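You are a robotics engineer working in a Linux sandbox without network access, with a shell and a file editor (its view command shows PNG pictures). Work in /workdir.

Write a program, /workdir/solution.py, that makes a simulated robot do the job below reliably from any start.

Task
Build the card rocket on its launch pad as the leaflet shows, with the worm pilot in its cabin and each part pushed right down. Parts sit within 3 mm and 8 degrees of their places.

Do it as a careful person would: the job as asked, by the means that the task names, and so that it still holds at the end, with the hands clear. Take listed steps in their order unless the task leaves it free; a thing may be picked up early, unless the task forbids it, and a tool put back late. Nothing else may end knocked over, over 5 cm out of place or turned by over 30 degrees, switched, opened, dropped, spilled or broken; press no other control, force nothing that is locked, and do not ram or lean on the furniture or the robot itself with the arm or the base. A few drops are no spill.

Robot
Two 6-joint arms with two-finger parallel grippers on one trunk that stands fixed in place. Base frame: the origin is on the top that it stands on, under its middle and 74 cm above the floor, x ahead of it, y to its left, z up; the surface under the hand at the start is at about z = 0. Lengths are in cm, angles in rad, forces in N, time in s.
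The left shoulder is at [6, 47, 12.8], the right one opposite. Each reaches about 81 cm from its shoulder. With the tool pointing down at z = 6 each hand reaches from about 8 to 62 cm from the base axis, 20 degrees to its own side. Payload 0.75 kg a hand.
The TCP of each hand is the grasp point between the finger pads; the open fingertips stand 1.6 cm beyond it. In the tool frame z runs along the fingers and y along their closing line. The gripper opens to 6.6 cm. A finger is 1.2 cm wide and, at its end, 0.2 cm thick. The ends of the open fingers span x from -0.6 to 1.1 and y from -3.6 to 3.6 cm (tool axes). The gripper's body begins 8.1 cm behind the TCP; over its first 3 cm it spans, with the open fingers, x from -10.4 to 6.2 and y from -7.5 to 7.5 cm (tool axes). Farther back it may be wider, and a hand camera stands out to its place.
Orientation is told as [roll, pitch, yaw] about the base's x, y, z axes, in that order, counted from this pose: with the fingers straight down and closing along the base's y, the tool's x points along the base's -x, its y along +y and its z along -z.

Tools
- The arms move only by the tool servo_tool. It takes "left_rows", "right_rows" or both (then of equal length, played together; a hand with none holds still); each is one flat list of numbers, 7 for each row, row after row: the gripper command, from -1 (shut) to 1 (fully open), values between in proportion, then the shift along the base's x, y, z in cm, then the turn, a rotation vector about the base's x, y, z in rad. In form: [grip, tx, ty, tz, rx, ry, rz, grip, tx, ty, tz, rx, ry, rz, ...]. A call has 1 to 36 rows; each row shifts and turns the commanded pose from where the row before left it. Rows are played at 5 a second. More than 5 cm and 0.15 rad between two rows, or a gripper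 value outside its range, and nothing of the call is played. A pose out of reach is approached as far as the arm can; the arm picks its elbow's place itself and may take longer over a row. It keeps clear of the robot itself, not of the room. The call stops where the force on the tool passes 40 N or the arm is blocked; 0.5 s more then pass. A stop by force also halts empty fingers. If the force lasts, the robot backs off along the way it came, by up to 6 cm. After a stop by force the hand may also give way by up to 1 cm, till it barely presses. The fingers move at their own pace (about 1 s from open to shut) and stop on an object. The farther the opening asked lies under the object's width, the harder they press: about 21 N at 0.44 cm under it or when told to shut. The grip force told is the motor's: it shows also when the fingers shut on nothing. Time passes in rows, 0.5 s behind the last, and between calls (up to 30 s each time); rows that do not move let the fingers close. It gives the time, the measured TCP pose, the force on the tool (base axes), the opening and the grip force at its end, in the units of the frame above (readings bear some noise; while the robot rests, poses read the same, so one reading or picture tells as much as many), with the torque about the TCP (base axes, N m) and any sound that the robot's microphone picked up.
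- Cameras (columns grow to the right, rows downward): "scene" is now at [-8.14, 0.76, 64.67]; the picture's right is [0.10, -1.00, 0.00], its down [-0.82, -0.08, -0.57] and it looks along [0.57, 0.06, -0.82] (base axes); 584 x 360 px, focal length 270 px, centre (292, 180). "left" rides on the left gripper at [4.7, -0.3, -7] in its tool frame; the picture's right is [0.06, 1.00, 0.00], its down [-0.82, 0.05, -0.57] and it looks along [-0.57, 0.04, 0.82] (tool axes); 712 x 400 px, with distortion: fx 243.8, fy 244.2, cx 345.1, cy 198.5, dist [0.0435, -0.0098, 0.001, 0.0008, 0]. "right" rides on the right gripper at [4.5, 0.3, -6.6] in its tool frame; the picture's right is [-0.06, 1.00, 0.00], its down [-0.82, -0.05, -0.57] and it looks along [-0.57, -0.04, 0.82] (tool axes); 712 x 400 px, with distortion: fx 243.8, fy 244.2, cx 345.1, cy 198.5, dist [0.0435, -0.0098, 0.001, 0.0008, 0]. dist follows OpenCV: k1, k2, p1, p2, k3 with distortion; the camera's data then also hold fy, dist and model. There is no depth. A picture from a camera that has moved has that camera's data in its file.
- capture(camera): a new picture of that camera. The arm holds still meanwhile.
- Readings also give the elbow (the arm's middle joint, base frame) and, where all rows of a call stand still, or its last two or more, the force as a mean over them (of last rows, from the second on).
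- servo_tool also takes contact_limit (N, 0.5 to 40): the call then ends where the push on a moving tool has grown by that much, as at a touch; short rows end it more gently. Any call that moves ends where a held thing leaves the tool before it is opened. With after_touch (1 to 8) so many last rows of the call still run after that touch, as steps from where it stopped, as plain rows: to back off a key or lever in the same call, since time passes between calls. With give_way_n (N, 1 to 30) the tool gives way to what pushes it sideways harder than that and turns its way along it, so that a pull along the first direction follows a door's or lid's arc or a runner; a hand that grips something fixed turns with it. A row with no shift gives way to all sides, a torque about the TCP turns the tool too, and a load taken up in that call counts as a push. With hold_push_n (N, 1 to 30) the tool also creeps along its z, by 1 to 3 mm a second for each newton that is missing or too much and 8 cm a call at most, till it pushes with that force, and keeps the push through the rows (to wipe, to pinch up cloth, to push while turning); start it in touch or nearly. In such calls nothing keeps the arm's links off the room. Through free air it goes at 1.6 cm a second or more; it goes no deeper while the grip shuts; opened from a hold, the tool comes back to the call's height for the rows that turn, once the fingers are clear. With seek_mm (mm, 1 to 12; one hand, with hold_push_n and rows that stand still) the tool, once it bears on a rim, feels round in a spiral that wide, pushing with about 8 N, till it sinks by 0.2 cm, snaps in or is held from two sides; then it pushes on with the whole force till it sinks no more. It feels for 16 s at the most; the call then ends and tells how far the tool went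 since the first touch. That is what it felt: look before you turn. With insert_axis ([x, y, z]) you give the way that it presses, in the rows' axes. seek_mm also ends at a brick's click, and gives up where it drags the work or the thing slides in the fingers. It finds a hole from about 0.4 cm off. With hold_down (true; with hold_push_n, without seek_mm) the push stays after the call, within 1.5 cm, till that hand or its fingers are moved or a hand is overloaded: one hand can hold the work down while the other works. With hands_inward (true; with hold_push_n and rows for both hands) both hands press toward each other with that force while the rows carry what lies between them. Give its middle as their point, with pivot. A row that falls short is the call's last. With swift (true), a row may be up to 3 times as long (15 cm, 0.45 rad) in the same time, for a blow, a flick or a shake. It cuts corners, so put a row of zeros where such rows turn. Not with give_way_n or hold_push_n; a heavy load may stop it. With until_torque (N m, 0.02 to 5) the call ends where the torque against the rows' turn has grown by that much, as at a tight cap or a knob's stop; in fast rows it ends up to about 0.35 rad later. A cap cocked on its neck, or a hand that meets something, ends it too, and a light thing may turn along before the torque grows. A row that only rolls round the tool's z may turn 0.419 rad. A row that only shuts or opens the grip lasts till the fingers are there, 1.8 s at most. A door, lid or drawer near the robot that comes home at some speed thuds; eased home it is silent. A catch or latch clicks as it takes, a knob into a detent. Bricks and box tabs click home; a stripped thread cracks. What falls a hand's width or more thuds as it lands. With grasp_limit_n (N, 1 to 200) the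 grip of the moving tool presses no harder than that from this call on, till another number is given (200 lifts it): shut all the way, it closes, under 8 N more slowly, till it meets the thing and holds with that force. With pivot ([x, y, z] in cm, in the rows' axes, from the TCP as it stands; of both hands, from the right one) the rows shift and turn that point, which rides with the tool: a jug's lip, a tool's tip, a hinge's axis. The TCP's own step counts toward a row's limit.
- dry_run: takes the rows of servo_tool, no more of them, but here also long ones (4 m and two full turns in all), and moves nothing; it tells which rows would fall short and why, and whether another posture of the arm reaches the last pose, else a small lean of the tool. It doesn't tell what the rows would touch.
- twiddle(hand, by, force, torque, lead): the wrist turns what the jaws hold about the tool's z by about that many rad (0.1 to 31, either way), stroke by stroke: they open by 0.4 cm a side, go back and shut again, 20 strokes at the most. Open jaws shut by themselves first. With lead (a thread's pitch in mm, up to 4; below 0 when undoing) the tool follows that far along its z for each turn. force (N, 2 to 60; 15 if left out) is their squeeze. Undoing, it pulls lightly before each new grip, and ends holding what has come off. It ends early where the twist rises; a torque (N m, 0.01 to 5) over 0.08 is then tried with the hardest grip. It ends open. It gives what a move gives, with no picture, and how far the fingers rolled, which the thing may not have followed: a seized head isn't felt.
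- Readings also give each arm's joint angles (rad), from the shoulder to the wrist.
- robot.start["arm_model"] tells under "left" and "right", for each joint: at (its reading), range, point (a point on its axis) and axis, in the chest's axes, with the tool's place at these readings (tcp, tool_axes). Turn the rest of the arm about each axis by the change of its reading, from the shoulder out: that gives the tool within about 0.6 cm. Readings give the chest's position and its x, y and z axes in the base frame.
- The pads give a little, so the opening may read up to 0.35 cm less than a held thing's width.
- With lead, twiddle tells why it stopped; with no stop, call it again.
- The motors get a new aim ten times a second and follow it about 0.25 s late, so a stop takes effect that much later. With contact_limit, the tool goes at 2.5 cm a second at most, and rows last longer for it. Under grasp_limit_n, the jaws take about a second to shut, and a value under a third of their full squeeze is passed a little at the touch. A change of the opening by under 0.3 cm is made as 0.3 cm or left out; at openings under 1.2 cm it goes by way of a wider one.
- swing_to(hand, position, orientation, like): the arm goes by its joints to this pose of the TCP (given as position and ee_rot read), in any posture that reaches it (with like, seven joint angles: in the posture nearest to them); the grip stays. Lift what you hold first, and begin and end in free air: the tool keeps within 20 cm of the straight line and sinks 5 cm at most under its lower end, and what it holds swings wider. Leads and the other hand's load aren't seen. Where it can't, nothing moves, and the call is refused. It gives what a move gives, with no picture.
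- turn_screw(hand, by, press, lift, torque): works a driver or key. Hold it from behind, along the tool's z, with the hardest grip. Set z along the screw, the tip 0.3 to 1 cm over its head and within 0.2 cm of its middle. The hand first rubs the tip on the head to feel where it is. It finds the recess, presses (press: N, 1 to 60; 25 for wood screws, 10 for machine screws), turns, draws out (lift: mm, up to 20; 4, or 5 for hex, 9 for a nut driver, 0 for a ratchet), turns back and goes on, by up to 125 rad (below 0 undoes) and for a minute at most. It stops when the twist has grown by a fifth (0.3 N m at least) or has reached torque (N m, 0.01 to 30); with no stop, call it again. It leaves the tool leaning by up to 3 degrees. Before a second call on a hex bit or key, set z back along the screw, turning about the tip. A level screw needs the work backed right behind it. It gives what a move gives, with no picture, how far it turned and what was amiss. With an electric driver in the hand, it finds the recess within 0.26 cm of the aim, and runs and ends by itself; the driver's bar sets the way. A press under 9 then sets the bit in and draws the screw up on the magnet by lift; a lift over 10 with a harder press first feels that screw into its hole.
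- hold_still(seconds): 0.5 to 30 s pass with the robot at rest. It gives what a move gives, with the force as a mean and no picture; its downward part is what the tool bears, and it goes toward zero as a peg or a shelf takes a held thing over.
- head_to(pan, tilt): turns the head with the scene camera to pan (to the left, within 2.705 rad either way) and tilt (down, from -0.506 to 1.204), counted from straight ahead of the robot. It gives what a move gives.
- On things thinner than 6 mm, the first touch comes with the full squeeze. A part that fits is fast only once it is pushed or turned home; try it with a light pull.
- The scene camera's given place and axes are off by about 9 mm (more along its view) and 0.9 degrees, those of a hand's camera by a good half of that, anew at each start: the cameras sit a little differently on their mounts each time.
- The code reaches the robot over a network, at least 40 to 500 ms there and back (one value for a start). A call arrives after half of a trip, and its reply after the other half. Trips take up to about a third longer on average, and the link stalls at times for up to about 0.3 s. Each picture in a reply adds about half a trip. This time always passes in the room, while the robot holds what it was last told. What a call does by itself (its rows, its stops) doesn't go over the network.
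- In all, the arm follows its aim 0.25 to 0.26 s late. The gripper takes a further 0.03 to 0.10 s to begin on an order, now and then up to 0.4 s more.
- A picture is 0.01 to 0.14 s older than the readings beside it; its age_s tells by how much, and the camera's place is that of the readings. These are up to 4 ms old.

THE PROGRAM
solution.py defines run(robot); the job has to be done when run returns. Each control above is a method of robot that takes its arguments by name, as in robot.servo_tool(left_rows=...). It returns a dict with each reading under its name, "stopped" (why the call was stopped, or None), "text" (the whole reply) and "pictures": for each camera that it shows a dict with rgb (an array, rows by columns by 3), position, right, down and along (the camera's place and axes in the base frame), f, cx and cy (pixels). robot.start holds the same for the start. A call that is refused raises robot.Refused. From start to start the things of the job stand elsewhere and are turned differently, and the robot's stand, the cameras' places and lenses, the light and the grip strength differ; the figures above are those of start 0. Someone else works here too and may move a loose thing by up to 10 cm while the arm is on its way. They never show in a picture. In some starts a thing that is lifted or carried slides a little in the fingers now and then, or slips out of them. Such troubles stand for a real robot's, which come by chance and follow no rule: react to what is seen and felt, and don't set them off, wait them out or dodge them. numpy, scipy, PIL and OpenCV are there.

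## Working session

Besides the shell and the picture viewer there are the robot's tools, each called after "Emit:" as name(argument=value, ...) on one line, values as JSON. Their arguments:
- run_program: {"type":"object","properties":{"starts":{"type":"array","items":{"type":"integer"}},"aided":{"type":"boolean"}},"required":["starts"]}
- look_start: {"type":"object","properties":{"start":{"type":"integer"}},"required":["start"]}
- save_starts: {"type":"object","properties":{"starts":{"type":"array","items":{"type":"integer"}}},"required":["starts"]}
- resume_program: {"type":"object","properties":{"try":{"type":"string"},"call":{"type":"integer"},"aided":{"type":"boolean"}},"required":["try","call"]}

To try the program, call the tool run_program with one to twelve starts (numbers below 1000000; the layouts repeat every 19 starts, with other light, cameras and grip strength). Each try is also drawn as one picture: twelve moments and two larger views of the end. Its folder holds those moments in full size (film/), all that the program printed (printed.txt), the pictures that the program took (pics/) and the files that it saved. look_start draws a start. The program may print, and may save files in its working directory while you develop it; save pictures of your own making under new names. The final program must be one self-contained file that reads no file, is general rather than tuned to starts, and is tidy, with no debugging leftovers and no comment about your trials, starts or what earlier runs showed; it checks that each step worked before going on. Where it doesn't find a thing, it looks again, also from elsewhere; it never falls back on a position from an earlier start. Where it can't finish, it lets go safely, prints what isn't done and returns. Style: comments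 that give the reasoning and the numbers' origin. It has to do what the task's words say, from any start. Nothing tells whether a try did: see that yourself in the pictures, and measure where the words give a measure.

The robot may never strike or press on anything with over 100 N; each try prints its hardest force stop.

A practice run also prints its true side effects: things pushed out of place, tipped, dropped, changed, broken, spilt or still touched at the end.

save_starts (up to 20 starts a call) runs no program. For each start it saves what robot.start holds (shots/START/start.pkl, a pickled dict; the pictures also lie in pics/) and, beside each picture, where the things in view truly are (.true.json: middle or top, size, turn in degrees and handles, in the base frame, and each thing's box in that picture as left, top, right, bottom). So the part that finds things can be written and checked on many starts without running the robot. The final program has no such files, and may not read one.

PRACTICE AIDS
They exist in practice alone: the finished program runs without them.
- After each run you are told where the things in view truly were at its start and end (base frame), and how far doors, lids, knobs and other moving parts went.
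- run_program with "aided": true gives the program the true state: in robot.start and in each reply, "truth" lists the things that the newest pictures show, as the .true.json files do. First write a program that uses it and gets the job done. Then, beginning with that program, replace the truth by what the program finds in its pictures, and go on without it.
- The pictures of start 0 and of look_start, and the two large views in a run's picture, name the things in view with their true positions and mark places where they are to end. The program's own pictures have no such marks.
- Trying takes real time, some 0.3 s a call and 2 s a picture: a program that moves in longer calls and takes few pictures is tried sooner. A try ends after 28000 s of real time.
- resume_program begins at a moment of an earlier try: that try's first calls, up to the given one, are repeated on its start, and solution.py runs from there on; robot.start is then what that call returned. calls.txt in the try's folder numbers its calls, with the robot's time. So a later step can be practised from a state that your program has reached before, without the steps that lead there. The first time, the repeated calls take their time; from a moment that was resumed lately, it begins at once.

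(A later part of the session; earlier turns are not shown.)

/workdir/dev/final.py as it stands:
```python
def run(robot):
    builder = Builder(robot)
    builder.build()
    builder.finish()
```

```bash
cd /workdir/dev; wc -l p*.py final.py fin.py; cat fin.py; cat mk.sh; ls /workdir /workdir/runs
```

```text
  118 p1_geo.py
  106 p2_shape.py
  176 p3_parts.py
  256 p4_view.py
  300 p5_arm.py
  151 p6_room.py
  370 p7_see.py
  141 p8_plan.py
  320 p9_job.py
   11 pushes.py
    4 final.py
   25 fin.py
 1978 total
"pieces without their logging -> solution.py (or argv[1]); lints it"
import glob,re,ast,sys,collections
src=''.join(open(f).read().rstrip('\n')+'\n\n\n' for f in sorted(glob.glob('/workdir/dev/p[0-9]_*.py')))+open('/workdir/dev/final.py').read()
src=''.join(l for l in src.splitlines(True) if not re.match(r'\s*(LOG|DEBUG)\(',l) and not l.rstrip().endswith('# dev'))
open(sys.argv[1] if len(sys.argv)>1 else '/workdir/solution.py','w').write(src)
tree=ast.parse(src); print(src.count('\n'),'lines')
for i,l in enumerate(src.split('\n')):
    if len(l)>100 or l!=l.rstrip(): print('long',i+1,l)
used=collections.Counter()
for n in ast.walk(tree):
    if isinstance(n,ast.Name) and isinstance(n.ctx,ast.Load): used[n.id]+=1
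    if isinstance(n,ast.Attribute) and isinstance(n.ctx,ast.Load): used[n.attr]+=1
for n in ast.walk(tree):
    if isinstance(n,(ast.FunctionDef,ast.ClassDef)) and not used[n.name] and n.name not in('__init__','run'): print('unused',n.name)
    if isinstance(n,ast.Attribute) and isinstance(n.ctx,ast.Store) and not used[n.attr]: print('unused attr',n.attr)
    if isinstance(n,ast.FunctionDef):
        L={m.id for m in ast.walk(n) if isinstance(m,ast.Name) and isinstance(m.ctx,ast.Load)}
        for m in ast.walk(n):
            if isinstance(m,ast.Name) and isinstance(m.ctx,ast.Store) and m.id not in L and m.id!='_': print('unused local',n.name,m.id)
        for a in n.args.args+n.args.kwonlyargs:
            if a.arg not in L: print('unused arg',n.name,a.arg)
for n in tree.body:
    if isinstance(n,ast.Assign):
        for m in ast.walk(n):
            if isinstance(m,ast.Name) and isinstance(m.ctx,ast.Store) and not used[m.id]: print('unused global',m.id)
#!/bin/bash
# mk.sh experiment.py : pieces + recorder + experiment -> solution.py
cd /workdir/dev; cat p[0-9]_*.py rec.py "$@" > ../solution.py; python3 -c "import ast;ast.parse(open('../solution.py').read())"
/workdir:
dev
pics
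runs
shots
solution.py
start0
v

/workdir/runs:
002_start0
003_start0
004_start0
005_start0
006_start0
006_start16
006_start6
007_start0
008_start0
009_start0
010_start0
011_start0
012_start0
013_start0
013_start10
013_start16
013_start17
013_start3
013_start8
014_start0
014_start16
014_start3
015_start0
015_start3
016_start1
016_start2
016_start5
017_start2
017_start5
017_start7
018_start0
018_start1
018_start2
018_start3
018_start4
018_start5
019_start0
019_start16
019_start2
019_start6
020_start0
020_start12
020_start16
020_start2
021_start23
021_start27
021_start29
021_start37
022_start40
022_start42
022_start46
022_start56
023_start45
023_start47
023_start49
023_start50
023_start51
023_start52
023_start53
023_start55
024_start1000
024_start1001
024_start1002
024_start1003
024_start1004
024_start1005
024_start1006
024_start1007
024_start1008
024_start1009
024_start1010
024_start1011
025_start1002
025_start1004
025_start1005
025_start1006
025_start1008
025_start1009
025_start1011
025_start1012
025_start1013
025_start1014
026_start1002
026_start1005
026_start1006
026_start1009
026_start23
026_start27
026_start29
026_start32
027_start0
027_start1
027_start2
027_start3
027_start5
027_start7
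028_start0
028_start1
028_start11
028_start15
028_start16
028_start5
028_start6
028_start7
029_start1901
029_start1903
029_start1904
029_start1906
029_start1908
029_start1910
029_start1913
029_start1915
029_start1916
029_start1918
030_start3800
030_start3802
030_start3805
030_start3807
030_start3808
030_start3809
030_start3811
030_start3812
030_start3814
030_start3817
031_start3817
031_start5703
031_start5704
031_start5708
031_start5709
031_start5710
031_start5713
031_start5714
031_start5717
031_start5718
```

```bash
pgrep -af mc.py; cat /tmp/mc2.txt | wc -l; grep -v "OK.*\[\]$" /tmp/mc2.txt | head -40; cd /workdir/dev; python3 fin.py
```

```text
23100 timeout 3000 python3 mc.py 200 400
18
203 FAIL slit tube at [5. 6. 2.] z [ 0.4 -0.9  0. ] pad [ 23. -15.] 150s [] ['the slit tube cannot be turned the right way@advance>set_aside>set_aside']
208 OK pad [28. -4.] 9s [] ['no free way for the left arm@advance>insert>bring']
215 FAIL nose cone at [ 35. -23.   3.] z [0. 0. 1.] pad [39.  1.] 84s [] ['the nose cone cannot be turned the right way@advance>set_aside>set_aside']
1919 lines
```

```bash
cd /workdir; sed -n 1,420p solution.py
```

```text
"""Builds the card rocket on its launch pad.

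The leaflet's order is: the red fin card into the slot that runs with the pad's grain, the orange
card across it, the slit tube over both, the cabin deck, the worm pilot (facing out along an orange
fin), the cabin tube (its windows over the fins) and the nose cone.

The parts' lead-ins are 2 mm wide, while the hands and cameras lie centimetres and degrees from
where they are read. So the work goes by sight:

- Fit lays the edges of known shapes on those in the pictures. All poses come from it.
- Survey calibrates both arms and all three cameras on the pad, and finds the parts.
- Planner picks a grasp that suits both a part's resting place and its seat, or else a place to
  put it down and take it anew.
- Builder lines each part up in both hands' pictures, pushes it home and measures how it sits.

A step that fails raises Trouble; the hands then get clear, and the work goes on from a fresh look.
Lengths are in cm, angles in rad, forces in N. A pose is a 4 x 4 matrix, mostly in the base frame.
"""

import itertools
import math

import cv2
import numpy as np
from scipy.optimize import least_squares
from scipy.spatial.transform import Rotation

# ---------------------------------------------------------------- geometry

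X, Y, Z = np.eye(3)


def first(entry):
    return entry[0]


def unit(v):
    v = np.asarray(v, float)
    return v / np.maximum(np.linalg.norm(v, axis=-1, keepdims=True), 1e-12)


def length(v):
    return float(np.linalg.norm(v))


def wrap(angle, period=2 * math.pi):
    return (angle + period / 2) % period - period / 2


def turn(rotvec):
    return cv2.Rodrigues(np.asarray(rotvec, float))[0]


def rotvec_of(R):
    return Rotation.from_matrix(R).as_rotvec()


def pose(R=None, at=None):
    T = np.eye(4)
    if R is not None:
        T[:3, :3] = R
    if at is not None:
        T[:3, 3] = at
    return T


def inverse(T):
    return pose(T[:3, :3].T, -T[:3, :3].T @ T[:3, 3])


def apply(T, points):
    return np.asarray(points, float) @ T[:3, :3].T + T[:3, 3]


def nudge(x):
    """The pose of a shift x[:3] and a turn x[3:]."""
    return pose(turn(x[3:6]), x[:3])


def shifted(T, shift):
    return pose(at=shift) @ T


def turned(T, rotvec, about=None):
    """T turned about base axes through a point (its own origin if none is given)."""
    about = T[:3, 3] if about is None else about
    R = turn(rotvec)
    return pose(R, about - R @ about) @ T


def spins(T, step):
    """T turned about its own z by all multiples of a step."""
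    return [T @ pose(turn(k * step * Z)) for k in range(round(2 * math.pi / step))]


def gap(A, B):
    """The shift and the turn, in base axes, that take pose A to pose B."""
    return np.r_[B[:3, 3] - A[:3, 3], rotvec_of(B[:3, :3] @ A[:3, :3].T)]


def swing(a, b):
    """The shortest turn that takes direction a to direction b."""
    axis = np.cross(a, b)
    return unit(axis) * math.atan2(length(axis), a @ b)


def heading(v):
    return math.atan2(v[1], v[0])


def level(angle):
    return np.array([math.cos(angle), math.sin(angle), 0.0])


def tilt_of(T):
    return math.acos(np.clip(T[2, 2], -1, 1))


# ---------------------------------------------------------------- shapes

# Paints. NONE is whatever lies behind a body, ANY what shows through an opening in it.
NONE, ANY, WOOD, SLOT, MAT, RED, ORANGE, BLUE, WHITE, GREY, GREEN, FINGER = PAINTS = range(12)


class Shape:
    """A painted mesh of convex faces (corners anticlockwise from outside).

    Marks are lines on its surface that the mesh does not hold (slits, windows):
    (points, paint on the left, paint on the right), as seen from outside.
    """

    def __init__(self, faces, marks=()):
        triangles, owner, normals, shared = [], [], [], {}
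        for i, (corners, _) in enumerate(faces):
            c = np.array(corners, float)
            c = c[np.linalg.norm(c - np.roll(c, 1, 0), axis=1) > 1e-6]
            normals.append(unit(np.cross(c, np.roll(c, -1, 0)).sum(0)))
            triangles += [c[[0, k, k + 1]] for k in range(1, len(c) - 1)]
            owner += [i] * (len(c) - 2)
            for a, b in zip(c.round(4), np.roll(c, -1, 0).round(4)):
                shared.setdefault(tuple(sorted([tuple(a), tuple(b)])), []).append(i)
        self.triangles = np.array(triangles)
        self.normals = np.array(normals)
        paints = np.array([paint for _, paint in faces])
        self.triangle_paints = paints[owner]
        pairs = {ends: f for ends, f in shared.items() if len(f) == 2}
        self.edges = np.array(list(pairs))
        self.sides = a, b = np.array(list(pairs.values())).T
        # Faces that meet at over 60 degrees show a clear line; a chamfer's two are too faint.
        bent = (self.normals[a] * self.normals[b]).sum(1) < math.cos(math.radians(60))
        self.sharp = bent | (paints[a] != paints[b])
        self.marks = np.array([line[k:k + 2] for line, *_ in marks
                               for k in range(len(line) - 1)]).reshape(-1, 2, 3)
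        self.mark_paints = np.array([paints for line, *paints in marks
                                     for _ in line[1:]], int).reshape(-1, 2)
        self.points = np.unique(self.triangles.reshape(-1, 3).round(4), axis=0)

    def lines(self, eye):
        """The edges that can show from a point, and the paints beside them (-1: not known)."""
        to_eye = eye - self.edges[:, 0]
        a, b = ((self.normals[side] * to_eye).sum(1) > 0 for side in self.sides)
        edges = self.edges[(a != b) | (self.sharp & a)]
        return (np.concatenate([edges, self.marks]),
                np.concatenate([np.full((len(edges), 2), -1), self.mark_paints]))


def lathe(profile, paint, count=40):
    """Faces of a body turned about z. The profile runs anticlockwise in (radius, height)."""
    ring = [level(a) for a in np.linspace(0, 2 * math.pi, count + 1)]
    paints = paint if isinstance(paint, list) else [paint] * len(profile)
    return [([r0 * p + z0 * Z, r0 * q + z0 * Z, r1 * q + z1 * Z, r1 * p + z1 * Z], colour)
            for (r0, z0), (r1, z1), colour in zip(profile, profile[1:], paints)
            for p, q in zip(ring, ring[1:])]


def plate(pieces, thickness, paint):
    """Faces of a plate in the x-z plane, made of convex pieces that run anticlockwise."""
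    sides = [(a, b) for piece in pieces for a, b in zip(piece, piece[1:] + piece[:1])]
    h = thickness / 2
    faces = [[(x, -h, z) for x, z in piece] for piece in pieces]
    faces += [[(x, h, z) for x, z in piece[::-1]] for piece in pieces]
    faces += [[(a[0], -h, a[1]), (a[0], h, a[1]), (b[0], h, b[1]), (b[0], -h, b[1])]
              for a, b in sides if (b, a) not in sides]
    return [(face, paint) for face in faces]


def block(low, high, paint):
    (x0, y0, z0), (x1, y1, z1) = low, high
    faces = plate([[(x0, z0), (x1, z0), (x1, z1), (x0, z1)]], y1 - y0, paint)
    return carried(faces, pose(at=[0, (y0 + y1) / 2, 0]))


def carried(faces, T):
    return [(apply(T, corners), paint) for corners, paint in faces]


def arc(radius, height, low, high, count):
    """Part of a ball's profile between two latitudes."""
    return [(radius * math.cos(a), height + radius * math.sin(a))
            for a in np.linspace(low, high, count)]


def quartered(line, left, right):
    """A mark and its three copies at right angles round z."""
    return [(np.array(line, float) @ turn(k * math.pi / 2 * Z).T, left, right) for k in range(4)]


def on_tube(outline, radius):
    """Points (across, height) carried along x onto a tube's wall."""
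    return [(math.sqrt(radius ** 2 - y ** 2), y, z) for y, z in outline]


def loft(sections, paint):
    """Faces round a row of rectangles (z, x0, x1, y0, y1) with rising z, shut at the top."""
    rings = [[(x0, y0, z), (x1, y0, z), (x1, y1, z), (x0, y1, z)]
             for z, x0, x1, y0, y1 in sections]
    return [(rings[-1], paint)] + [([low[k - 1], low[k], high[k], high[k - 1]], paint)
                                   for low, high in zip(rings, rings[1:]) for k in range(4)]


def mirrored(faces):
    return [([(x, -y, z) for x, y, z in corners[::-1]], paint) for corners, paint in faces]


# ---------------------------------------------------------------- the kit
# All sizes were measured on close pictures of the parts. Each thing's origin is the middle of
# its underside, with z up as it stands in the rocket.

MAT_TOP, PAD_HEIGHT = 0.9, 3.0
MAT_HALF = np.array([26.5, 23.0])       # the board's x points from the card racks to the leaflet
RACKS = [pose(at=[-21.0, y, 0]) for y in (8.0, -8.0)]
LEAFLET = pose(turn(math.radians(27) * Y), [6.3, 0, MAT_TOP])   # an A3 sheet, leaning back


class Thing:
    """The pad or a part, with its pose as last seen (None while that is not known)."""

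    def __init__(self, name, paint, faces, period, marks=(), eyes=()):
        self.name, self.paint = name, paint
        self.period = period            # it looks the same after this turn (0: after any)
        self.plain, self.shape = Shape(faces), Shape(faces + list(eyes), marks)
        self.marked, self.faced = bool(marks or eyes), bool(eyes)
        low, high = self.plain.points.min(0), self.plain.points.max(0)
        self.middle, self.half = (low + high) / 2, (high - low) / 2
        self.round = paint != WOOD and abs(self.half[0] - self.half[1]) < 0.1
        self.lying = math.radians(108 if paint == RED else 90)  # the cone lies with its tip down
        self.pose = None

    def solid(self, T=None):
        return (self.pose if T is None else T) @ pose(at=self.middle), self.half, self.round

    @property
    def centre(self):
        return apply(self.pose, self.middle)

    def attitudes(self, base_yaw):
        """The ways in which it can rest."""
        def round_z(tilt, count, span=2 * math.pi):
            return [turn((base_yaw + span * k / count) * Z) @ turn(tilt * X) for k in range(count)]
        if self.paint == WOOD:
            return round_z(0, 9, self.period)
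        if not self.round:
            return round_z(0, 12, math.pi) + round_z(math.pi / 2, 24)
        # Upright, leaning over the mat's edge, lying, upside down.
        return (round_z(0, 1) + round_z(0.3, 6) + round_z(self.lying, 18)
                + round_z(math.pi, int(self.paint in (BLUE, GREY))))


class Part(Thing):
    """A part of the rocket. Heights are above its underside unless they say otherwise.

    seat: its underside above the pad's top when it is right down
    yaw: its turn on the pad
    touch: how far above its seat it first meets the rocket
    pinch, width: where the fingertips take it, and how thick it is there
    """

    def __init__(self, *args, seat, yaw, touch, pinch, width, **details):
        super().__init__(*args, **details)
        self.seat = pose(turn(yaw * Z), [0, 0, PAD_HEIGHT + seat])
        self.touch, self.pinch, self.width = touch, pinch, width
        self.views = []                 # the close pictures that its pose came from
        self.rack = None                # where it was first taken from
        self.tried = []                 # the arms and tool poses with which it has been taken
        self.hollow = self.paint in (BLUE, WHITE)

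    def nearest(self, place, T):
        """A place, turned about its z as near to a pose as it can be and still look the same."""
        spun = heading((inverse(place) @ T)[:, 0])
        return place @ pose(turn((spun - (wrap(spun, self.period) if self.period else 0)) * Z))


def make_pad():
    h, s, w, c = 7.5, 5.87, 0.175, 0.335        # half its side; slot: end, wall, chamfer
    top, low = PAD_HEIGHT, PAD_HEIGHT - 0.16
    quarter = [([(c, c, top), (s, c, top), (h, h, top), (c, s, top)], WOOD),
               ([(s, c, top), (s, -c, top), (h, -h, top), (h, h, top)], WOOD),
               ([(h, -h, 0), (h, h, 0), (h, h, top), (h, -h, top)], WOOD),
               ([(0, 0, 0), (h, h, 0), (h, -h, 0)], WOOD),
               ([(w, w, low), (s, w, low), (s, c, top), (c, c, top)], WOOD),
               ([(c, -c, top), (s, -c, top), (s, -w, low), (w, -w, low)], WOOD),
               ([(s, -c, top), (s, c, top), (s, w, low), (s, -w, low)], SLOT),
               ([(0, 0, low), (w, -w, low), (s, -w, low), (s, w, low), (w, w, low)], SLOT)]
    faces = [face for k in range(4) for face in carried(quarter, pose(turn(k * math.pi / 2 * Z)))]
    return Thing("launch pad", WOOD, faces, math.pi / 2)


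def card_faces(paint, notch_up):
    rim = [(5.6, 0), (5.8, 0.2), (5.8, 1.8), (4.4, 3.5), (2.8, 4.8)]
    n = 0.17                                    # half the notch's width
    if notch_up:
        half, low, high = [(n, 0)] + rim + [(0.37, 4.8), (n, 4.5), (n, 2.4)], 0, 2.4
    else:
        half, low, high = [(0.37, 0)] + rim + [(n, 4.8), (n, 2.4), (n, 0.3)], 2.4, 4.8
    web = [(-n, low), (n, low), (n, high), (-n, high)]
    return plate([half, [(-x, z) for x, z in half[::-1]], web], 0.3, paint)


def make_parts():
    """The parts in the leaflet's order."""
    R, r, plug = 2.4, 2.09, 2.06                # the tubes outside and inside; the spigots
    tube = lathe([(R, 0), (R, 4.6), (R, 5.4), (R, 7.2), (r, 7.2), (r, 0), (R, 0)],
                 [BLUE, WHITE, BLUE, BLUE, BLUE, BLUE])
    slit = on_tube([(-0.37, 0), (-0.17, 0.3), (-0.17, 3), (0.17, 3), (0.17, 0.3), (0.37, 0)], R)
    deck = lathe([(0, 0), (plug - 0.2, 0), (plug, 0.3), (plug, 1.4), (2.6, 1.4), (2.6, 2.4),
                  (plug, 2.4), (plug, 3.2), (plug - 0.2, 3.5), (1.15, 3.5), (1.08, 2.4), (0, 2.4)],
                 [GREY] * 9 + [SLOT] * 2)
    worm = lathe([(0, 0), (0.87, 0), (1.03, 0.17), (1.03, 1.3), (0.84, 1.5), (1.0, 2.08),
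                  (1.03, 2.33), (0.98, 2.63), (0.7, 2.95)] + arc(1.13, 3.85, -0.7, math.pi / 2, 9),
                 GREEN, 24)
    eye = lathe([(0, 1.0), (0.326, 1.095), (0.13, 1.16), (0, 1.16)], [WHITE, WHITE, SLOT], 12)
    eyes = [face for aside in (-0.38, 0.38)
            for face in carried(eye, pose(turn(aside * Z) @ turn(1.27 * Y), 3.85 * Z))]
    cabin = lathe([(R, 0), (R, 6.4), (r, 6.4), (r, 0), (R, 0)], WHITE)
    side = [(0, 4.7), (0.55, 4.7), (0.85, 4.4), (0.85, 2.0), (0.55, 1.7), (0, 1.7)]
    window = on_tube(side + [(-y, z) for y, z in side[-2::-1]], R)
    cone = lathe([(0, 0), (plug - 0.2, 0), (plug, 0.3), (plug, 1.2), (R, 1.2), (R, 2.4),
                  (2.08, 3.4), (1.62, 4.5), (0.92, 5.5), (0.33, 6.35), (0, 6.6)], RED)
    quarter = math.pi / 2
    return [
        Part("red fin card", RED, card_faces(RED, True), math.pi,
             seat=-0.9, yaw=0, touch=0.9, pinch=3.5, width=0.3),
        Part("orange fin card", ORANGE, card_faces(ORANGE, False), math.pi,
             seat=-0.9, yaw=quarter, touch=4.8, pinch=3.5, width=0.3),
        Part("slit tube", BLUE, tube, quarter, marks=quartered(slit, BLUE, ANY),
             seat=0.9, yaw=0, touch=3.0, pinch=5.2, width=4.8),
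        Part("cabin deck", GREY, deck, 0,
             seat=6.7, yaw=0, touch=1.4, pinch=1.85, width=5.2),
        Part("worm pilot", GREEN, worm, 2 * math.pi, eyes=eyes,
             seat=9.1, yaw=quarter, touch=1.1, pinch=2.5, width=2.0),
        Part("cabin tube", WHITE, cabin, quarter, marks=quartered(window, WHITE, ANY),
             seat=9.1, yaw=0, touch=1.1, pinch=5.4, width=4.8),
        Part("nose cone", RED, cone, 0,
             seat=14.3, yaw=0, touch=1.2, pinch=2.0, width=4.8)]


MAT_SHAPE = Shape(block(np.r_[-MAT_HALF, 0], np.r_[MAT_HALF, MAT_TOP], MAT))
# The racks are placed too roughly to count on their colour behind an edge.
FITTINGS = Shape(
    [face for T in RACKS
     for face in carried(block([-0.85, -5.5, MAT_TOP], [0.85, 5.5, 2.3], ANY), T)]
    + carried(block([1, -21, 0], [1.3, 21, 29.7], WHITE), LEAFLET))

# One finger in tool axes, as it stands when shut: its tapering end, and all of it with its root.
FINGER_END = [(-3.0, -1.88, 1.63, 0.45, 2.25), (1.58, -0.24, 0.75, 0.0, 0.14)]
WHOLE_FINGER = [(-8.0, -2.8, 2.6, 0.2, 3.6), (-4.5, -2.4, 2.4, 0.2, 3.2)] + FINGER_END
FINGER_ENDS, FINGERS = ([Shape(faces), Shape(mirrored(faces))]
                        for faces in (loft(FINGER_END, FINGER), loft(WHOLE_FINGER, FINGER)))
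# The rest of the hand as boxes: the rail, the housing beside it, the camera and the wrist.
HAND_BOXES = [([-3, -7.5, -12], [3, 7.5, -8.1]), ([-10.4, -2.4, -14], [-3, 2.4, -8.1]),
              ([3, -1.6, -10], [6.2, 1.6, -6.2]), ([-3.2, -3.2, -23], [3.2, 3.2, -12])]
HAND = Shape([face for box in HAND_BOXES for face in block(*box, FINGER)])

# How much it tells against an outline if a body's own colour goes on outside it.
OWN_COLOUR = np.zeros(len(PAINTS))
OWN_COLOUR[[WOOD, SLOT, MAT, RED, ORANGE, BLUE, GREEN]] = 0.85
OWN_COLOUR[[WHITE, GREY, FINGER]] = 0.3


def paint_likeness(rgb):
    """How well each pixel suits each paint (0 to 1), by colour ratios, which shade leaves alone."""
    def over(value, none, full):
        return np.clip((value - none) / (full - none), 0, 1)
    r, g, b = np.log(np.moveaxis(rgb, -1, 0) + 6)
    warm, yellow = r - g, g - b
    tint = np.hypot(warm, yellow)
    like = np.ones((len(PAINTS),) + r.shape, np.float32)
    like[WOOD] = over(warm, 0.02, 0.1) * over(warm, 0.5, 0.4) * over(yellow, 0.08, 0.18)
    like[SLOT] = over(g, 4.9, 4.3)
    like[MAT] = over(-warm, 0.1, 0.25) * over(yellow, 0.55, 0.4) * over(yellow, -0.1, 0.0)
    like[RED] = over(warm, 0.4, 0.65) * over(yellow, 0.45, 0.25)
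    like[ORANGE] = over(warm, 0.25, 0.42) * over(yellow, 0.35, 0.6)
    like[BLUE] = over(b - r, 0.25, 0.55) * over(yellow, 0.05, -0.1)
    like[WHITE] = over(tint, 0.3, 0.18) * over(g, 3.9, 4.3)
    like[GREY] = over(tint, 0.35, 0.2) * over(warm - yellow, -0.25, 0.1)    # a purplish grey
    like[GREEN] = over(-warm, 0.12, 0.35) * over(yellow, 0.3, 0.5)
    like[FINGER] = over(g, 4.7, 4.3) * over(tint, 0.35, 0.2)
    return like


# ---------------------------------------------------------------- pictures

FIXED = np.zeros(6)


def loose(shift, tilt, yaw=None, rise=None):
    """How far (standard deviations) a fit may shift and turn something in its own axes."""
    return np.array([shift, shift, shift if rise is None else rise,
                     tilt, tilt, tilt if yaw is None else yaw], float)


class Body:
    """A shape at a pose. A fit may move it by `spread`, and moves it along with its carrier."""

    def __init__(self, shape, T, spread=FIXED, carrier=None):
        self.shape, self.pose, self.spread, self.carrier = shape, T, spread, carrier


class View(Body):
    """One picture with its lens, its camera's pose and each paint's likeness."""
```

```bash
cd /workdir/dev; pkill -f mc.py; grep -v "OK.*\[\]$" /tmp/mc2.txt; wc -l /tmp/mc2.txt; cat mc.py; timeout 400 python3 mc.py 215 216
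```

```text
203 FAIL slit tube at [5. 6. 2.] z [ 0.4 -0.9  0. ] pad [ 23. -15.] 150s [] ['the slit tube cannot be turned the right way@advance>set_aside>set_aside']
208 OK pad [28. -4.] 9s [] ['no free way for the left arm@advance>insert>bring']
215 FAIL nose cone at [ 35. -23.   3.] z [0. 0. 1.] pad [39.  1.] 84s [] ['the nose cone cannot be turned the right way@advance>set_aside>set_aside']
219 FAIL nose cone at [ 15. -19.   2.] z [-0.4 -0.9 -0.3] pad [41.  2.] 49s [] ['the nose cone cannot be turned the right way@advance>set_aside>set_aside']
220 FAIL orange fin card at [24. -6.  4.] z [0. 0. 1.] pad [33. -5.] 6s [] ['the orange fin card cannot be turned the right way@advance>set_aside>set_aside']
226 FAIL nose cone at [ 36. -30.   2.] z [-0.9  0.2 -0.3] pad [38. -1.] 57s [] ['the nose cone cannot be turned the right way@advance>set_aside>set_aside']
40 /tmp/mc2.txt
"mc.py first last : random layouts, perfect arms and eyes; the real planning loop"
from sim import *
import kit,traceback
kit.LOG=lambda *a:None
class Ideal(Builder):
    def look_round(s):
        for a in s.arms: s.park(a)
    def update(s,v): pass
    def prepare(s): pass
    def check_load(s,a): pass
    def locate(s,part):
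        arm=min(s.arms,key=lambda a:length(a.shoulder-part.centre)); s.park(s.other(arm)); arm.set_opening(FULL_OPENING); side=math.copysign(1,arm.shoulder[1]); spot=part.centre
        for d,yaw,lean in ((20,0.8*side,0.5),(17,-0.4*side*part.round,0.3)):
            if not s.aim(arm,spot,d,arm.azimuth(spot)+yaw,lean): raise Trouble('cannot inspect '+part.name)
    def pick(s,arm,part,grasp):
        part.tried.append((arm,part.pose@grasp)); s.park(s.other(arm)); arm.set_opening(opening_for(part)); j=arm.posture(part.pose@grasp)
        s.go(arm,arm.posture(part.pose@grasp@pose(at=-BACK_OFF*Z),j)); arm.move(part.pose@grasp); arm.opening=part.width
        if part.rack is None: part.rack=part.pose
        arm.load,arm.attempts=(part,inverse(grasp)),0; arm.move(shifted(arm.tool,s.rise(part,part.pose)*Z)); s.picks+=1
    def set_aside(s,part):
        Builder.set_aside(s,part); s.asides.append(part.name.split()[-1])
        if tilt_of(part.pose)<.5: part.pose=s.stood(part,turn(swing(part.pose[:3,2],Z))@part.pose[:3,:3],part.centre+Z,part.centre)
    def insert(s,arm,put):
        arm.attempts+=1; s.bring(arm,put); arm.move(put); s.let_go(arm)
    def seat(s,arm,part): s.built.append(part)
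    def attempt(s,step,*a):
        try: step(*a)
        except Trouble as t:
            s.troubles.append(str(t)+'@'+'>'.join(f.name for f in traceback.extract_tb(t.__traceback__)[1:4])); return False
        return True
def layout(seed):
    g=np.random.default_rng(seed); S=world(int(g.integers(19)),Ideal); S.picks=0; S.asides=[]; S.troubles=[]
    for a in S.arms:
        a.settle=lambda goal,*k,a=a: a.move(goal); a.push_down=lambda goal,*k,a=a,**kw: a.move(goal); a.play=lambda *k,**kw:None; a.opening=6.6
    S.board=pose(turn(g.uniform(-.11,.17)*Z),[g.uniform(33,46.5),g.uniform(-9.5,1.5),0])
    for p in S.parts: p.pose=None
    while True:
        at=np.array([-7.5,0.]); yaw=0
        if g.random()<.4: at=at+g.uniform(0,10)*level(g.uniform(0,7))[:2]; yaw=g.uniform(-1.57,1.57)*(g.random()<.6)
        S.pad.pose=S.board@pose(turn((yaw+math.pi/2)*Z),np.r_[at,MAT_TOP]); S.pad.pose=turned(S.pad.pose,math.pi*(S.pad.pose[0,1]>0)*Z)
        pts=apply(S.pad.pose,box_points([-7.5,-7.5,0],[7.5,7.5,3],1.5))
        if clearance(pts,S.fixtures())>.5: break
    for k in (0,1): S.parts[k].pose=S.board@RACKS[k]@pose(turn(math.pi/2*Z),[0,0,1.2])
    for k in range(2,7):
        p=S.parts[k]; side=1 if k in(2,5) else -1
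        while True:
            at=np.array([g.uniform(-24,3),side*g.uniform(14,26),0]); tilt=0
            if g.random()<.15:
                tilt=p.lying if k!=3 else 0; at=np.array([g.uniform(-24,3),side*g.uniform(23,32),0]) if g.random()<.6 else np.array([g.uniform(-34,-28),side*g.uniform(10,22),0])
            elif g.random()<.15: at=at+g.uniform(3,10)*level(g.uniform(0,7))
            at=apply(S.board,at); p.pose=S.stood(p,turn(g.uniform(0,7)*Z)@turn(tilt*X)@turn(g.uniform(0,7)*Z),at+Z,at)
            if clearance(apply(p.pose,p.plain.points),S.obstacles([p]))>.8: break
    return S
if __name__=='__main__':
  for seed in range(int(sys.argv[1]),int(sys.argv[2])):
    S=layout(seed); t=time.time()
    try: S.build()
    except Exception: print(seed,'CRASH',traceback.format_exc())
    p=S.parts[min(len(S.built),6)]
    print(seed,'OK' if len(S.built)==7 else 'FAIL %s at %s z %s'%(p.name,p.centre.round(0),p.pose[:3,2].round(1)),'pad',S.pad.pose[:2,3].round(0),'%.0fs'%(time.time()-t),S.asides,list(dict.fromkeys(S.troubles)),flush=True)
215 OK pad [39.  1.] 6s [] []
```

```bash
cd /workdir; sed -n 420,830p solution.py
```

```text
    """One picture with its lens, its camera's pose and each paint's likeness."""

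    def __init__(self, picture, white=None):
        axes = np.column_stack([picture[k] for k in ("right", "down", "along")])
        super().__init__(None, pose(Rotation.from_matrix(axes).as_matrix(), picture["position"]))
        self.fingers = []               # (shape, pose in the camera) of what rides with it
        self.rgb = np.asarray(picture["rgb"], np.float32)
        self.focal = np.array([picture["f"], picture.get("fy", picture["f"])], float)
        # The lens data count from the picture's corner, the arrays from the first pixel's middle.
        self.centre = np.array([picture["cx"], picture["cy"]], float) - 0.5
        self.dist = np.array(picture.get("dist", np.zeros(5)), float)
        self.size = np.array(self.rgb.shape[1::-1])
        self.white = self.find_white() if white is None else white
        self.likeness = paint_likeness(cv2.GaussianBlur(self.rgb, (0, 0), 0.7) / self.white)

    def find_white(self):
        """The camera's colour cast, from the table, wall and paper, which are bright and grey."""
        pixels = self.rgb[::3, ::3].reshape(-1, 3)
        top = pixels.max(1)
        pale = (top > 90) & (top < 245) & (pixels.min(1) > 0.65 * top)
        pale &= pixels[:, 0] > 0.9 * pixels[:, 1]
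        if pale.sum() < 100:
            return np.ones(3, np.float32)
        return np.median(pixels[pale] / pixels[pale, 1:2], axis=0)

    def project(self, points):
        depth = np.maximum(points[..., 2], 1e-3)
        x, y = points[..., 0] / depth, points[..., 1] / depth
        k1, k2, p1, p2, k3 = self.dist
        r2 = np.minimum(x * x + y * y, 3.5)     # the lens formula folds back beyond the corners
        gain = 1 + r2 * (k1 + r2 * (k2 + r2 * k3))
        return np.stack([x * gain + 2 * p1 * x * y + p2 * (r2 + 2 * x * x),
                         y * gain + 2 * p2 * x * y + p1 * (r2 + 2 * y * y)],
                        -1) * self.focal + self.centre

    def rays(self, pixels):
        flat = ((np.asarray(pixels, float) - self.centre) / self.focal).reshape(-1, 1, 2)
        flat = cv2.undistortPoints(flat, np.eye(3), self.dist).reshape(-1, 2)
        return np.column_stack([flat, np.ones(len(flat))])

    def holds(self, pixels, margin=3):
        return ((pixels > margin) & (pixels < self.size - 1 - margin)).all(-1)

    def colours(self, pixels):
        return cv2.remap(self.rgb, pixels.astype(np.float32), None, cv2.INTER_CUBIC,
                         borderMode=cv2.BORDER_REPLICATE)

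    def suits(self, own, other, pixels):
        """How well pixels suit one side of an edge between two paints."""
        column, row = np.moveaxis(np.clip(np.rint(pixels), 0, self.size - 1).astype(int), -1, 0)
        return np.where(own == NONE, 1 - OWN_COLOUR[other] * self.likeness[other, row, column],
                        self.likeness[own, row, column])


def cast(bodies, rays):
    """Depth and paint of the first face on each ray. Bodies: (shape, pose in the camera)."""
    depth, paint = np.full(len(rays), np.inf), np.full(len(rays), NONE)
    for shape, T in bodies:
        a, b, c = np.moveaxis(apply(T, shape.triangles), 1, 0)
        ab = np.cross(a, b)
        volume = (ab * c).sum(1)
        front = np.flatnonzero(volume < 0)
        a, b, c = a[front], b[front], c[front]
        u, v, w = rays @ ab[front].T, rays @ np.cross(b, c).T, rays @ np.cross(c, a).T
        ray, face = np.nonzero((u < 0) & (v < 0) & (w < 0))
        hit = volume[front[face]] / (u[ray, face] + v[ray, face] + w[ray, face])
        order = np.argsort(-hit)
        order = order[hit[order] < depth[ray[order]]]
        depth[ray[order]] = hit[order]
        paint[ray[order]] = shape.triangle_paints[front[face[order]]]
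    return depth, paint


class Outline:
    """Points along the edges of one body that a view should show, with the paints beside them."""

    def __init__(self, view, shape, T, bodies, spacing=3.0):
        lines, paints = shape.lines(inverse(T)[:3, 3])
        ends = apply(T, lines)
        pixels = np.minimum(np.linalg.norm(np.diff(view.project(ends), axis=1)[:, 0], axis=1), 600)
        total = np.r_[0, np.cumsum(pixels + 1e-6)]
        steps = np.arange(spacing / 2, total[-1], spacing)
        line = np.searchsorted(total, steps) - 1
        share = ((steps - total[line]) / (pixels[line] + 1e-6))[:, None]
        points = lines[line, 0] * (1 - share) + lines[line, 1] * share
        seen = apply(T, points)
        at = view.project(seen)
        along = unit(view.project(seen + 0.01 * unit(ends[line, 1] - ends[line, 0])) - at)
        across = np.column_stack([-along[:, 1], along[:, 0]])
        paints = paints[line]
        keep = np.flatnonzero(view.holds(at) & (seen[:, 2] > 1))
        if len(keep):
            rays = [seen[keep] / seen[keep, 2:]] + [
                view.rays(at[keep] + step * across[keep]) for step in (-1.8, 1.8)]
            depth, paint = cast(bodies, np.concatenate(rays))
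            beside = paint.reshape(3, -1)[1:].T
            paints[keep] = np.where(paints[keep] < 0, beside, paints[keep])
            shown = depth[:len(keep)] > seen[keep, 2] - 0.08
            if FINGER not in shape.triangle_paints:
                shown &= (beside != FINGER).all(1)
            keep = keep[shown & (paints[keep] != NONE).any(1)]
        self.view, self.points, self.at = view, points[keep], at[keep]
        self.along, self.across, self.paints = along[keep], across[keep], paints[keep]
        # Edges within one paint are mostly faint; but the white cabin's rim is its clearest line.
        self.crease = (self.paints[:, 0] == self.paints[:, 1]) & (self.paints[:, 0] != WHITE)

    def strength(self, offsets):
        """How sharp and how well coloured an edge lies at offsets across each point.

        The offsets are half a pixel apart; the outermost four on each side get no answer.
        """
        spots = self.at[:, None] + offsets[:, None] * self.across[:, None]
        lanes = [self.view.colours(spots + step * self.along[:, None]) for step in (-1.2, 0, 1.2)]
        colours, change = sum(lanes) / 3, (lanes[2] - lanes[0]) / 2.4
        slope = np.linalg.norm(colours[:, 6:-2] - colours[:, 2:-6]
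                               + colours[:, 5:-3] - colours[:, 3:-5], axis=2) / 3
        # An edge that crosses this one at over 30 degrees is another's.
        askew = np.linalg.norm(change[:, 3:-5] + change[:, 5:-3], axis=2) / (2 * slope + 1e-6)
        left, right = self.paints[:, :1], self.paints[:, 1:]
        return slope, (self.view.suits(left, right, spots[:, :-8])
                       * self.view.suits(right, left, spots[:, 8:]) / (1 + (askew / 0.58) ** 4))

    def match(self, reach):
        """Find each point's edge within reach (pixels): its offset and a weight from 0 to 1."""
        self.offset, self.weight = np.zeros((2, len(self.at)))
        if not len(self.at):
            return
        offsets = np.arange(-reach - 2.5, reach + 2.6, 0.5)
        slope, suits = self.strength(offsets)
        before, here, after = slope[:, :-2], slope[:, 1:-1], slope[:, 2:]
        offsets = offsets[5:-5]
        # Picture grain makes slopes of about 2 grey levels a pixel, true edges of 5 to 50.
        merit = ((here >= before) & (here > after)) * suits[:, 1:-1] * here ** 2 / (here ** 2 + 25)
        best = (np.arange(len(merit)),
                (merit * here ** 0.3 / (1 + (1.5 * offsets / reach) ** 2)).argmax(1))
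        bend = np.minimum(before[best] - 2 * here[best] + after[best], -1e-6)
        self.offset = offsets[best[1]] + np.clip(0.25 * (before - after)[best] / bend, -0.25, 0.25)
        self.weight = merit[best] * np.where(self.crease, 0.5 * (reach <= 3), 1.0)

    def errors(self, T):
        moved = self.view.project(apply(T, self.points)) - self.at
        return (moved * self.across).sum(1) - self.offset


class Fit:
    """Least-squares fit of bodies and cameras, so that the bodies' edges fall on the pictures'.

    Edges are sought within each of the reaches (pixels) in turn. `hiding` only covers things.
    """

    def __init__(self, views, bodies, hiding=(), reaches=(8, 5, 3, 2, 2), spacing=3.0):
        self.movable = [thing for thing in [*views, *bodies] if thing.spread.any()]
        self.spread = np.concatenate([thing.spread for thing in self.movable] + [[]])
        self.pairs = list(itertools.product(views, bodies))
        self.x = np.zeros(len(self.spread))     # in units of the spread
        for reach in reaches:
            self.outlines = []
            for view in views:
                seen = [(body.shape, self.in_view(view, body, self.x))
                        for body in [*bodies, *hiding]]
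                self.outlines += [Outline(view, *own, seen + view.fingers, spacing)
                                  for own in seen[:len(bodies)]]
            for outline in self.outlines:
                outline.match(reach)
            if self.movable:
                self.improve(reach)

    def improve(self, reach):
        weight = np.concatenate([outline.weight for outline in self.outlines])
        error = self.errors(self.x)
        slopes = np.column_stack([(self.errors(self.x + step) - error) * 1e3 if spread
                                  else 0 * error for step, spread
                                  in zip(1e-3 * np.eye(len(self.x)), self.spread)])
        step = np.zeros(len(self.x))
        for tolerance in np.geomspace(reach, max(reach / 4, 0.5), 6):
            # Neighbouring points err together, so each counts as if it were a pixel out.
            w = weight / (1 + ((error + slopes @ step) / tolerance) ** 2) ** 2
            w = w / max(1, reach / 3) ** 2
            self.normal = slopes.T @ (w[:, None] * slopes) + np.eye(len(step))
            step = -np.linalg.solve(self.normal, slopes.T @ (w * error) + self.x)
        self.x = self.x + step

    def pose(self, thing, x=None):
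        x = self.x if x is None else x
        T = thing.pose
        if thing in self.movable:
            T = T @ nudge((x * self.spread)[6 * self.movable.index(thing):])
        if thing.carrier:
            T = self.pose(thing.carrier, x) @ inverse(thing.carrier.pose) @ T
        return T

    def in_view(self, view, body, x):
        return inverse(self.pose(view, x)) @ self.pose(body, x)

    def errors(self, x):
        return np.concatenate([outline.errors(self.in_view(*pair, x))
                               for outline, pair in zip(self.outlines, self.pairs)])

    def hits(self, body, view=None):
        """For each point of a body's outline, whether an edge lies where the fit puts it."""
        return np.concatenate([
            ((outline.weight > 0.2) & (np.abs(outline.errors(self.in_view(*pair, self.x))) < 1))[
                ~outline.crease]
            for outline, pair in zip(self.outlines, self.pairs)
            if pair[1] is body and view in (None, pair[0])])

    def found(self, body, view=None):
        """The share of a body's outline that was found; a dozen points are too few to tell."""
        hits = self.hits(body, view)
        return hits.sum() / max(len(hits), 16)


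def slide_over(view, shape, T, hiding, reach):
    """Slide a body across the view by up to `reach` (cm): its best pose and merit (0 to 1)."""
    to_camera = inverse(view.pose)
    T = to_camera @ T
    bodies = [(shape, T)] + [(body.shape, to_camera @ body.pose) for body in hiding]
    middle = apply(T, shape.points.mean(0))
    scale = view.focal[0] / max(middle[2], 1)   # pixels to the cm
    stride = max(1, round(reach * scale / 10))
    outline = Outline(view, shape, T, bodies + view.fingers, spacing=2.0 + stride)
    use = ~outline.crease
    if use.sum() < 8:
        return view.pose @ T, 0.0
    at, across, paints = outline.at[use], outline.across[use], outline.paints[use]
    steps = stride * np.arange(-10, 11)
    shifts = np.stack(np.meshgrid(steps, steps), -1).reshape(-1, 2)
    sides = [at[:, None] + shifts + k * (1 + 0.7 * stride) * across[:, None] for k in (-1, 1)]
    contrast = ((view.colours(sides[0]) - view.colours(sides[1])) ** 2).sum(2)
    merit = contrast / (contrast + 15 ** 2)
    for k in (0, 1):
        merit = merit * view.suits(paints[:, k, None], paints[:, 1 - k, None], sides[k])
    merit = merit.mean(0)
    ray = view.rays(view.project(middle) + shifts[merit.argmax()])[0]
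    return view.pose @ shifted(T, unit(ray) * length(middle) - middle), float(merit.max())


# ---------------------------------------------------------------- arms

DOWN = np.diag([-1.0, 1.0, -1.0])       # tool axes at roll = pitch = yaw = 0
JOINTS = [0, 1, 3, 4, 5, 6]             # the third of the seven readings is a dummy
FULL_OPENING = 6.6
PINCH = np.array([0.25, 0.0, 1.2])      # the fingers toe in, so they bear here, near their tips
# Friction keeps each joint this far behind its command: half the slack measured on reversing it.
TRAIL = np.array([0.003, 0.019, 0.007, 0.004, 0.003, 0.004])


class Trouble(Exception):
    """A step did not work."""


def tool_pose(at, yaw, lean, roll=0.0):
    """The tool pointing down, leant so that the fingers reach out along the yaw."""
    return pose(turn(yaw * Z) @ turn(-lean * Y) @ turn(roll * X) @ DOWN, at)


def between(A, B, share):
    g = gap(A, B) * share
    return pose(turn(g[3:]) @ A[:3, :3], A[:3, 3] + g[:3])


def box_points(low, high, step):
    """Points on the faces of a box, at most `step` apart."""
    axes = [np.linspace(a, b, math.ceil((b - a) / step) + 1) for a, b in zip(low, high)]
    points = np.array(list(itertools.product(*axes)))
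    return points[((points == low) | (points == high)).any(1)]


def finger_points():
    corners = np.array([[(x, y, z) for x in (x0, (x0 + x1) / 2, x1) for y in (y0, y1)]
                        for z, x0, x1, y0, y1 in WHOLE_FINGER])
    return np.concatenate([np.linspace(a, b, 6).reshape(-1, 3)
                           for a, b in zip(corners, corners[1:])])


HAND_POINTS = np.concatenate([box_points(*box, 2.6) for box in HAND_BOXES])
FINGER_POINTS = finger_points()


def hand_points(opening):
    finger = FINGER_POINTS + opening / 2 * Y
    return np.concatenate([finger, finger * [1, -1, 1], HAND_POINTS])


class Arm:
    """One arm. Its `joints` and poses are true ones: the readings plus calibrated offsets."""

    def __init__(self, robot, side):
        self.robot, self.side = robot, side
        start = robot.start
        model = start["arm_model"][side]
        chest = pose(np.array(start["chest axes"]).T, start["chest position"])
        self.rest = np.array(model["at"])[JOINTS]
        self.limits = np.array(model["range"])[JOINTS]
        self.axes = unit(np.array(model["axis"])[JOINTS]) @ chest[:3, :3].T
        self.points = apply(chest, np.array(model["point"])[JOINTS])
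        self.rest_tool = chest @ pose(
            Rotation.from_matrix(np.array(model["tool_axes"]).T).as_matrix(), model["tcp"])
        self.shoulder = self.points[1]
        self.wrist = apply(inverse(self.rest_tool), self.points[4])     # in tool axes
        self.offsets, self.mount_error = np.zeros(6), np.zeros(6)
        self.lag = np.zeros(6)          # command minus reading
        self.grip = 1.0
        self.load = None                # the part that it holds, and that part's pose in the tool
        self.attempts = 0               # to put this load in its place
        self.hear(start)
        self.first_view = View(start["pictures"][side])
        self.given_mount = inverse(self.chain(self.read)[0]) @ self.first_view.pose
        # High up beside the board it is out of the head camera's and the other arm's way.
        aside = self.shoulder * [1, 0.7, 0] + [22, 0, 24]
        self.parked = self.posture(tool_pose(aside, self.azimuth(aside), 0.1))

    def links(self, joints):
        """The tool's pose, each joint's axis and a point on each axis."""
        R, shift, axes, points = np.eye(3), np.zeros(3), [], []
        for axis, point, angle in zip(self.axes, self.points, joints - self.rest):
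            axes.append(R @ axis)
            points.append(R @ point + shift)
            R = R @ turn(axis * angle)
            shift = points[-1] - R @ point
        return pose(R, shift) @ self.rest_tool, np.array(axes), np.array(points)

    def chain(self, joints):
        """The tool's pose, and the matrix that turns joint steps into its shift and turn."""
        T, axes, points = self.links(joints)
        return T, np.vstack([np.cross(axes, T[:3, 3] - points).T, axes.T])

    def solve(self, T, joints):
        """The joint angles near the given ones that put the tool at T, or None."""
        for _ in range(25):
            here, slopes = self.chain(joints)
            miss = gap(here, T)
            if length(miss[:3]) < 1e-3 and length(miss[3:]) < 1e-4:
                return joints
            step = np.linalg.lstsq(slopes, miss, rcond=None)[0]
            joints = joints + step * min(1, 0.5 / np.abs(step).max())
        return None

    def azimuth(self, point):
        return heading(point - self.shoulder)

    def stretch(self, T):
        """Shoulder to wrist; the arm is straight at 60.6."""
        return length(apply(T, self.wrist) - self.shoulder)

    def posture(self, T, near=None):
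        """Joint angles for a pose, well within reach and the joints' ranges, or None."""
        if not 16 < self.stretch(T) < 58.5:
            return None
        seed = near
        if near is None:
            swung = wrap(self.azimuth(apply(T, self.wrist)) - self.azimuth(self.points[4]))
            seed = np.array([self.rest[0] + swung * self.axes[0, 2], 0.0, 1.5, 0.0, 1.4, 0.0])
            seed[5] = -gap(self.chain(seed)[0], T)[3:] @ T[:3, 2]
        joints = self.solve(T, seed)
        if joints is None:
            return None
        if near is None:
            if joints[4] < 0:
                joints = joints * [1, 1, 1, 1, -1, 1] + [0, 0, 0, math.pi, 0, math.pi]
            joints = wrap(joints)
        return joints if self.leeway(joints) > 0 else None

    def leeway(self, joints):
        """How far a posture is from the stops and from where control is lost.

        That is with the elbow straight, the wrist's two rolls in line or the wrist over the waist.
        """
        inside = np.minimum(joints - self.limits[:, 0], self.limits[:, 1] - joints).min()
        outward = length((self.links(joints)[2][4] - self.shoulder)[:2])
        return min(inside - 0.1, joints[2] - 0.5, joints[4] - 0.25, (outward - 10) / 30)

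    def room(self, joints, points, solids):
        """How far the forearm, and points that ride with the tool, stay from solids."""
        T, _, hinges = self.links(joints)
        return min(clearance(apply(T, points), solids),
                   clearance(np.linspace(hinges[2], hinges[4], 7), solids) - LIMB)

    def solids(self, joints=None):
        T, _, hinges = self.links(self.joints if joints is None else joints)
        forearm = hinges[4] - hinges[2]
        return hand_solids(T) + [box(pose(turn(swing(Z, forearm)), hinges[2]),
                                     [-LIMB, -LIMB, 0], [LIMB, LIMB, length(forearm)])]

    def hear(self, reply):
        def reading(name):
            return np.array(reply[f"{self.side}_{name}"], float)
        T = pose(Rotation.from_euler("xyz", reading("ee_rot")).as_matrix() @ DOWN,
                 reading("position"))
        # Angles read in steps of 0.1 degree (0.0005 rad rms), the position in steps of 0.1 mm.
        joints = reading("joint angles")[JOINTS]
        here, slopes = self.chain(joints)
        sureness = np.repeat([0.1, 1.0], 3)
        self.read = joints + np.linalg.lstsq(
            np.vstack([slopes * sureness[:, None], np.eye(6)]),
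            np.r_[gap(here, T) * sureness, np.zeros(6)], rcond=None)[0]
        self.opening, self.force = float(reading("opening")), reading("wrist_force")

    @property
    def joints(self):
        return self.read + self.offsets

    @property
    def tool(self):
        return self.chain(self.joints)[0]

    @property
    def mount(self):
        return self.given_mount @ nudge(self.mount_error)

    def fingers(self, T, shapes=FINGERS):
```

```bash
cd /workdir/dev; (timeout 500 python3 mc.py 219 221 &  timeout 500 python3 mc.py 226 227; timeout 100 python3 mc.py 208 209; wait)
```

```text
226 OK pad [38. -1.] 7s [] []
219 OK pad [41.  2.] 14s ['cone'] []
208 OK pad [28. -4.] 10s [] ['no free way for the left arm@advance>insert>bring']
220 FAIL orange fin card at [24. -6.  4.] z [0. 0. 1.] pad [33. -5.] 7s [] ['the orange fin card cannot be turned the right way@advance>set_aside>set_aside']
```

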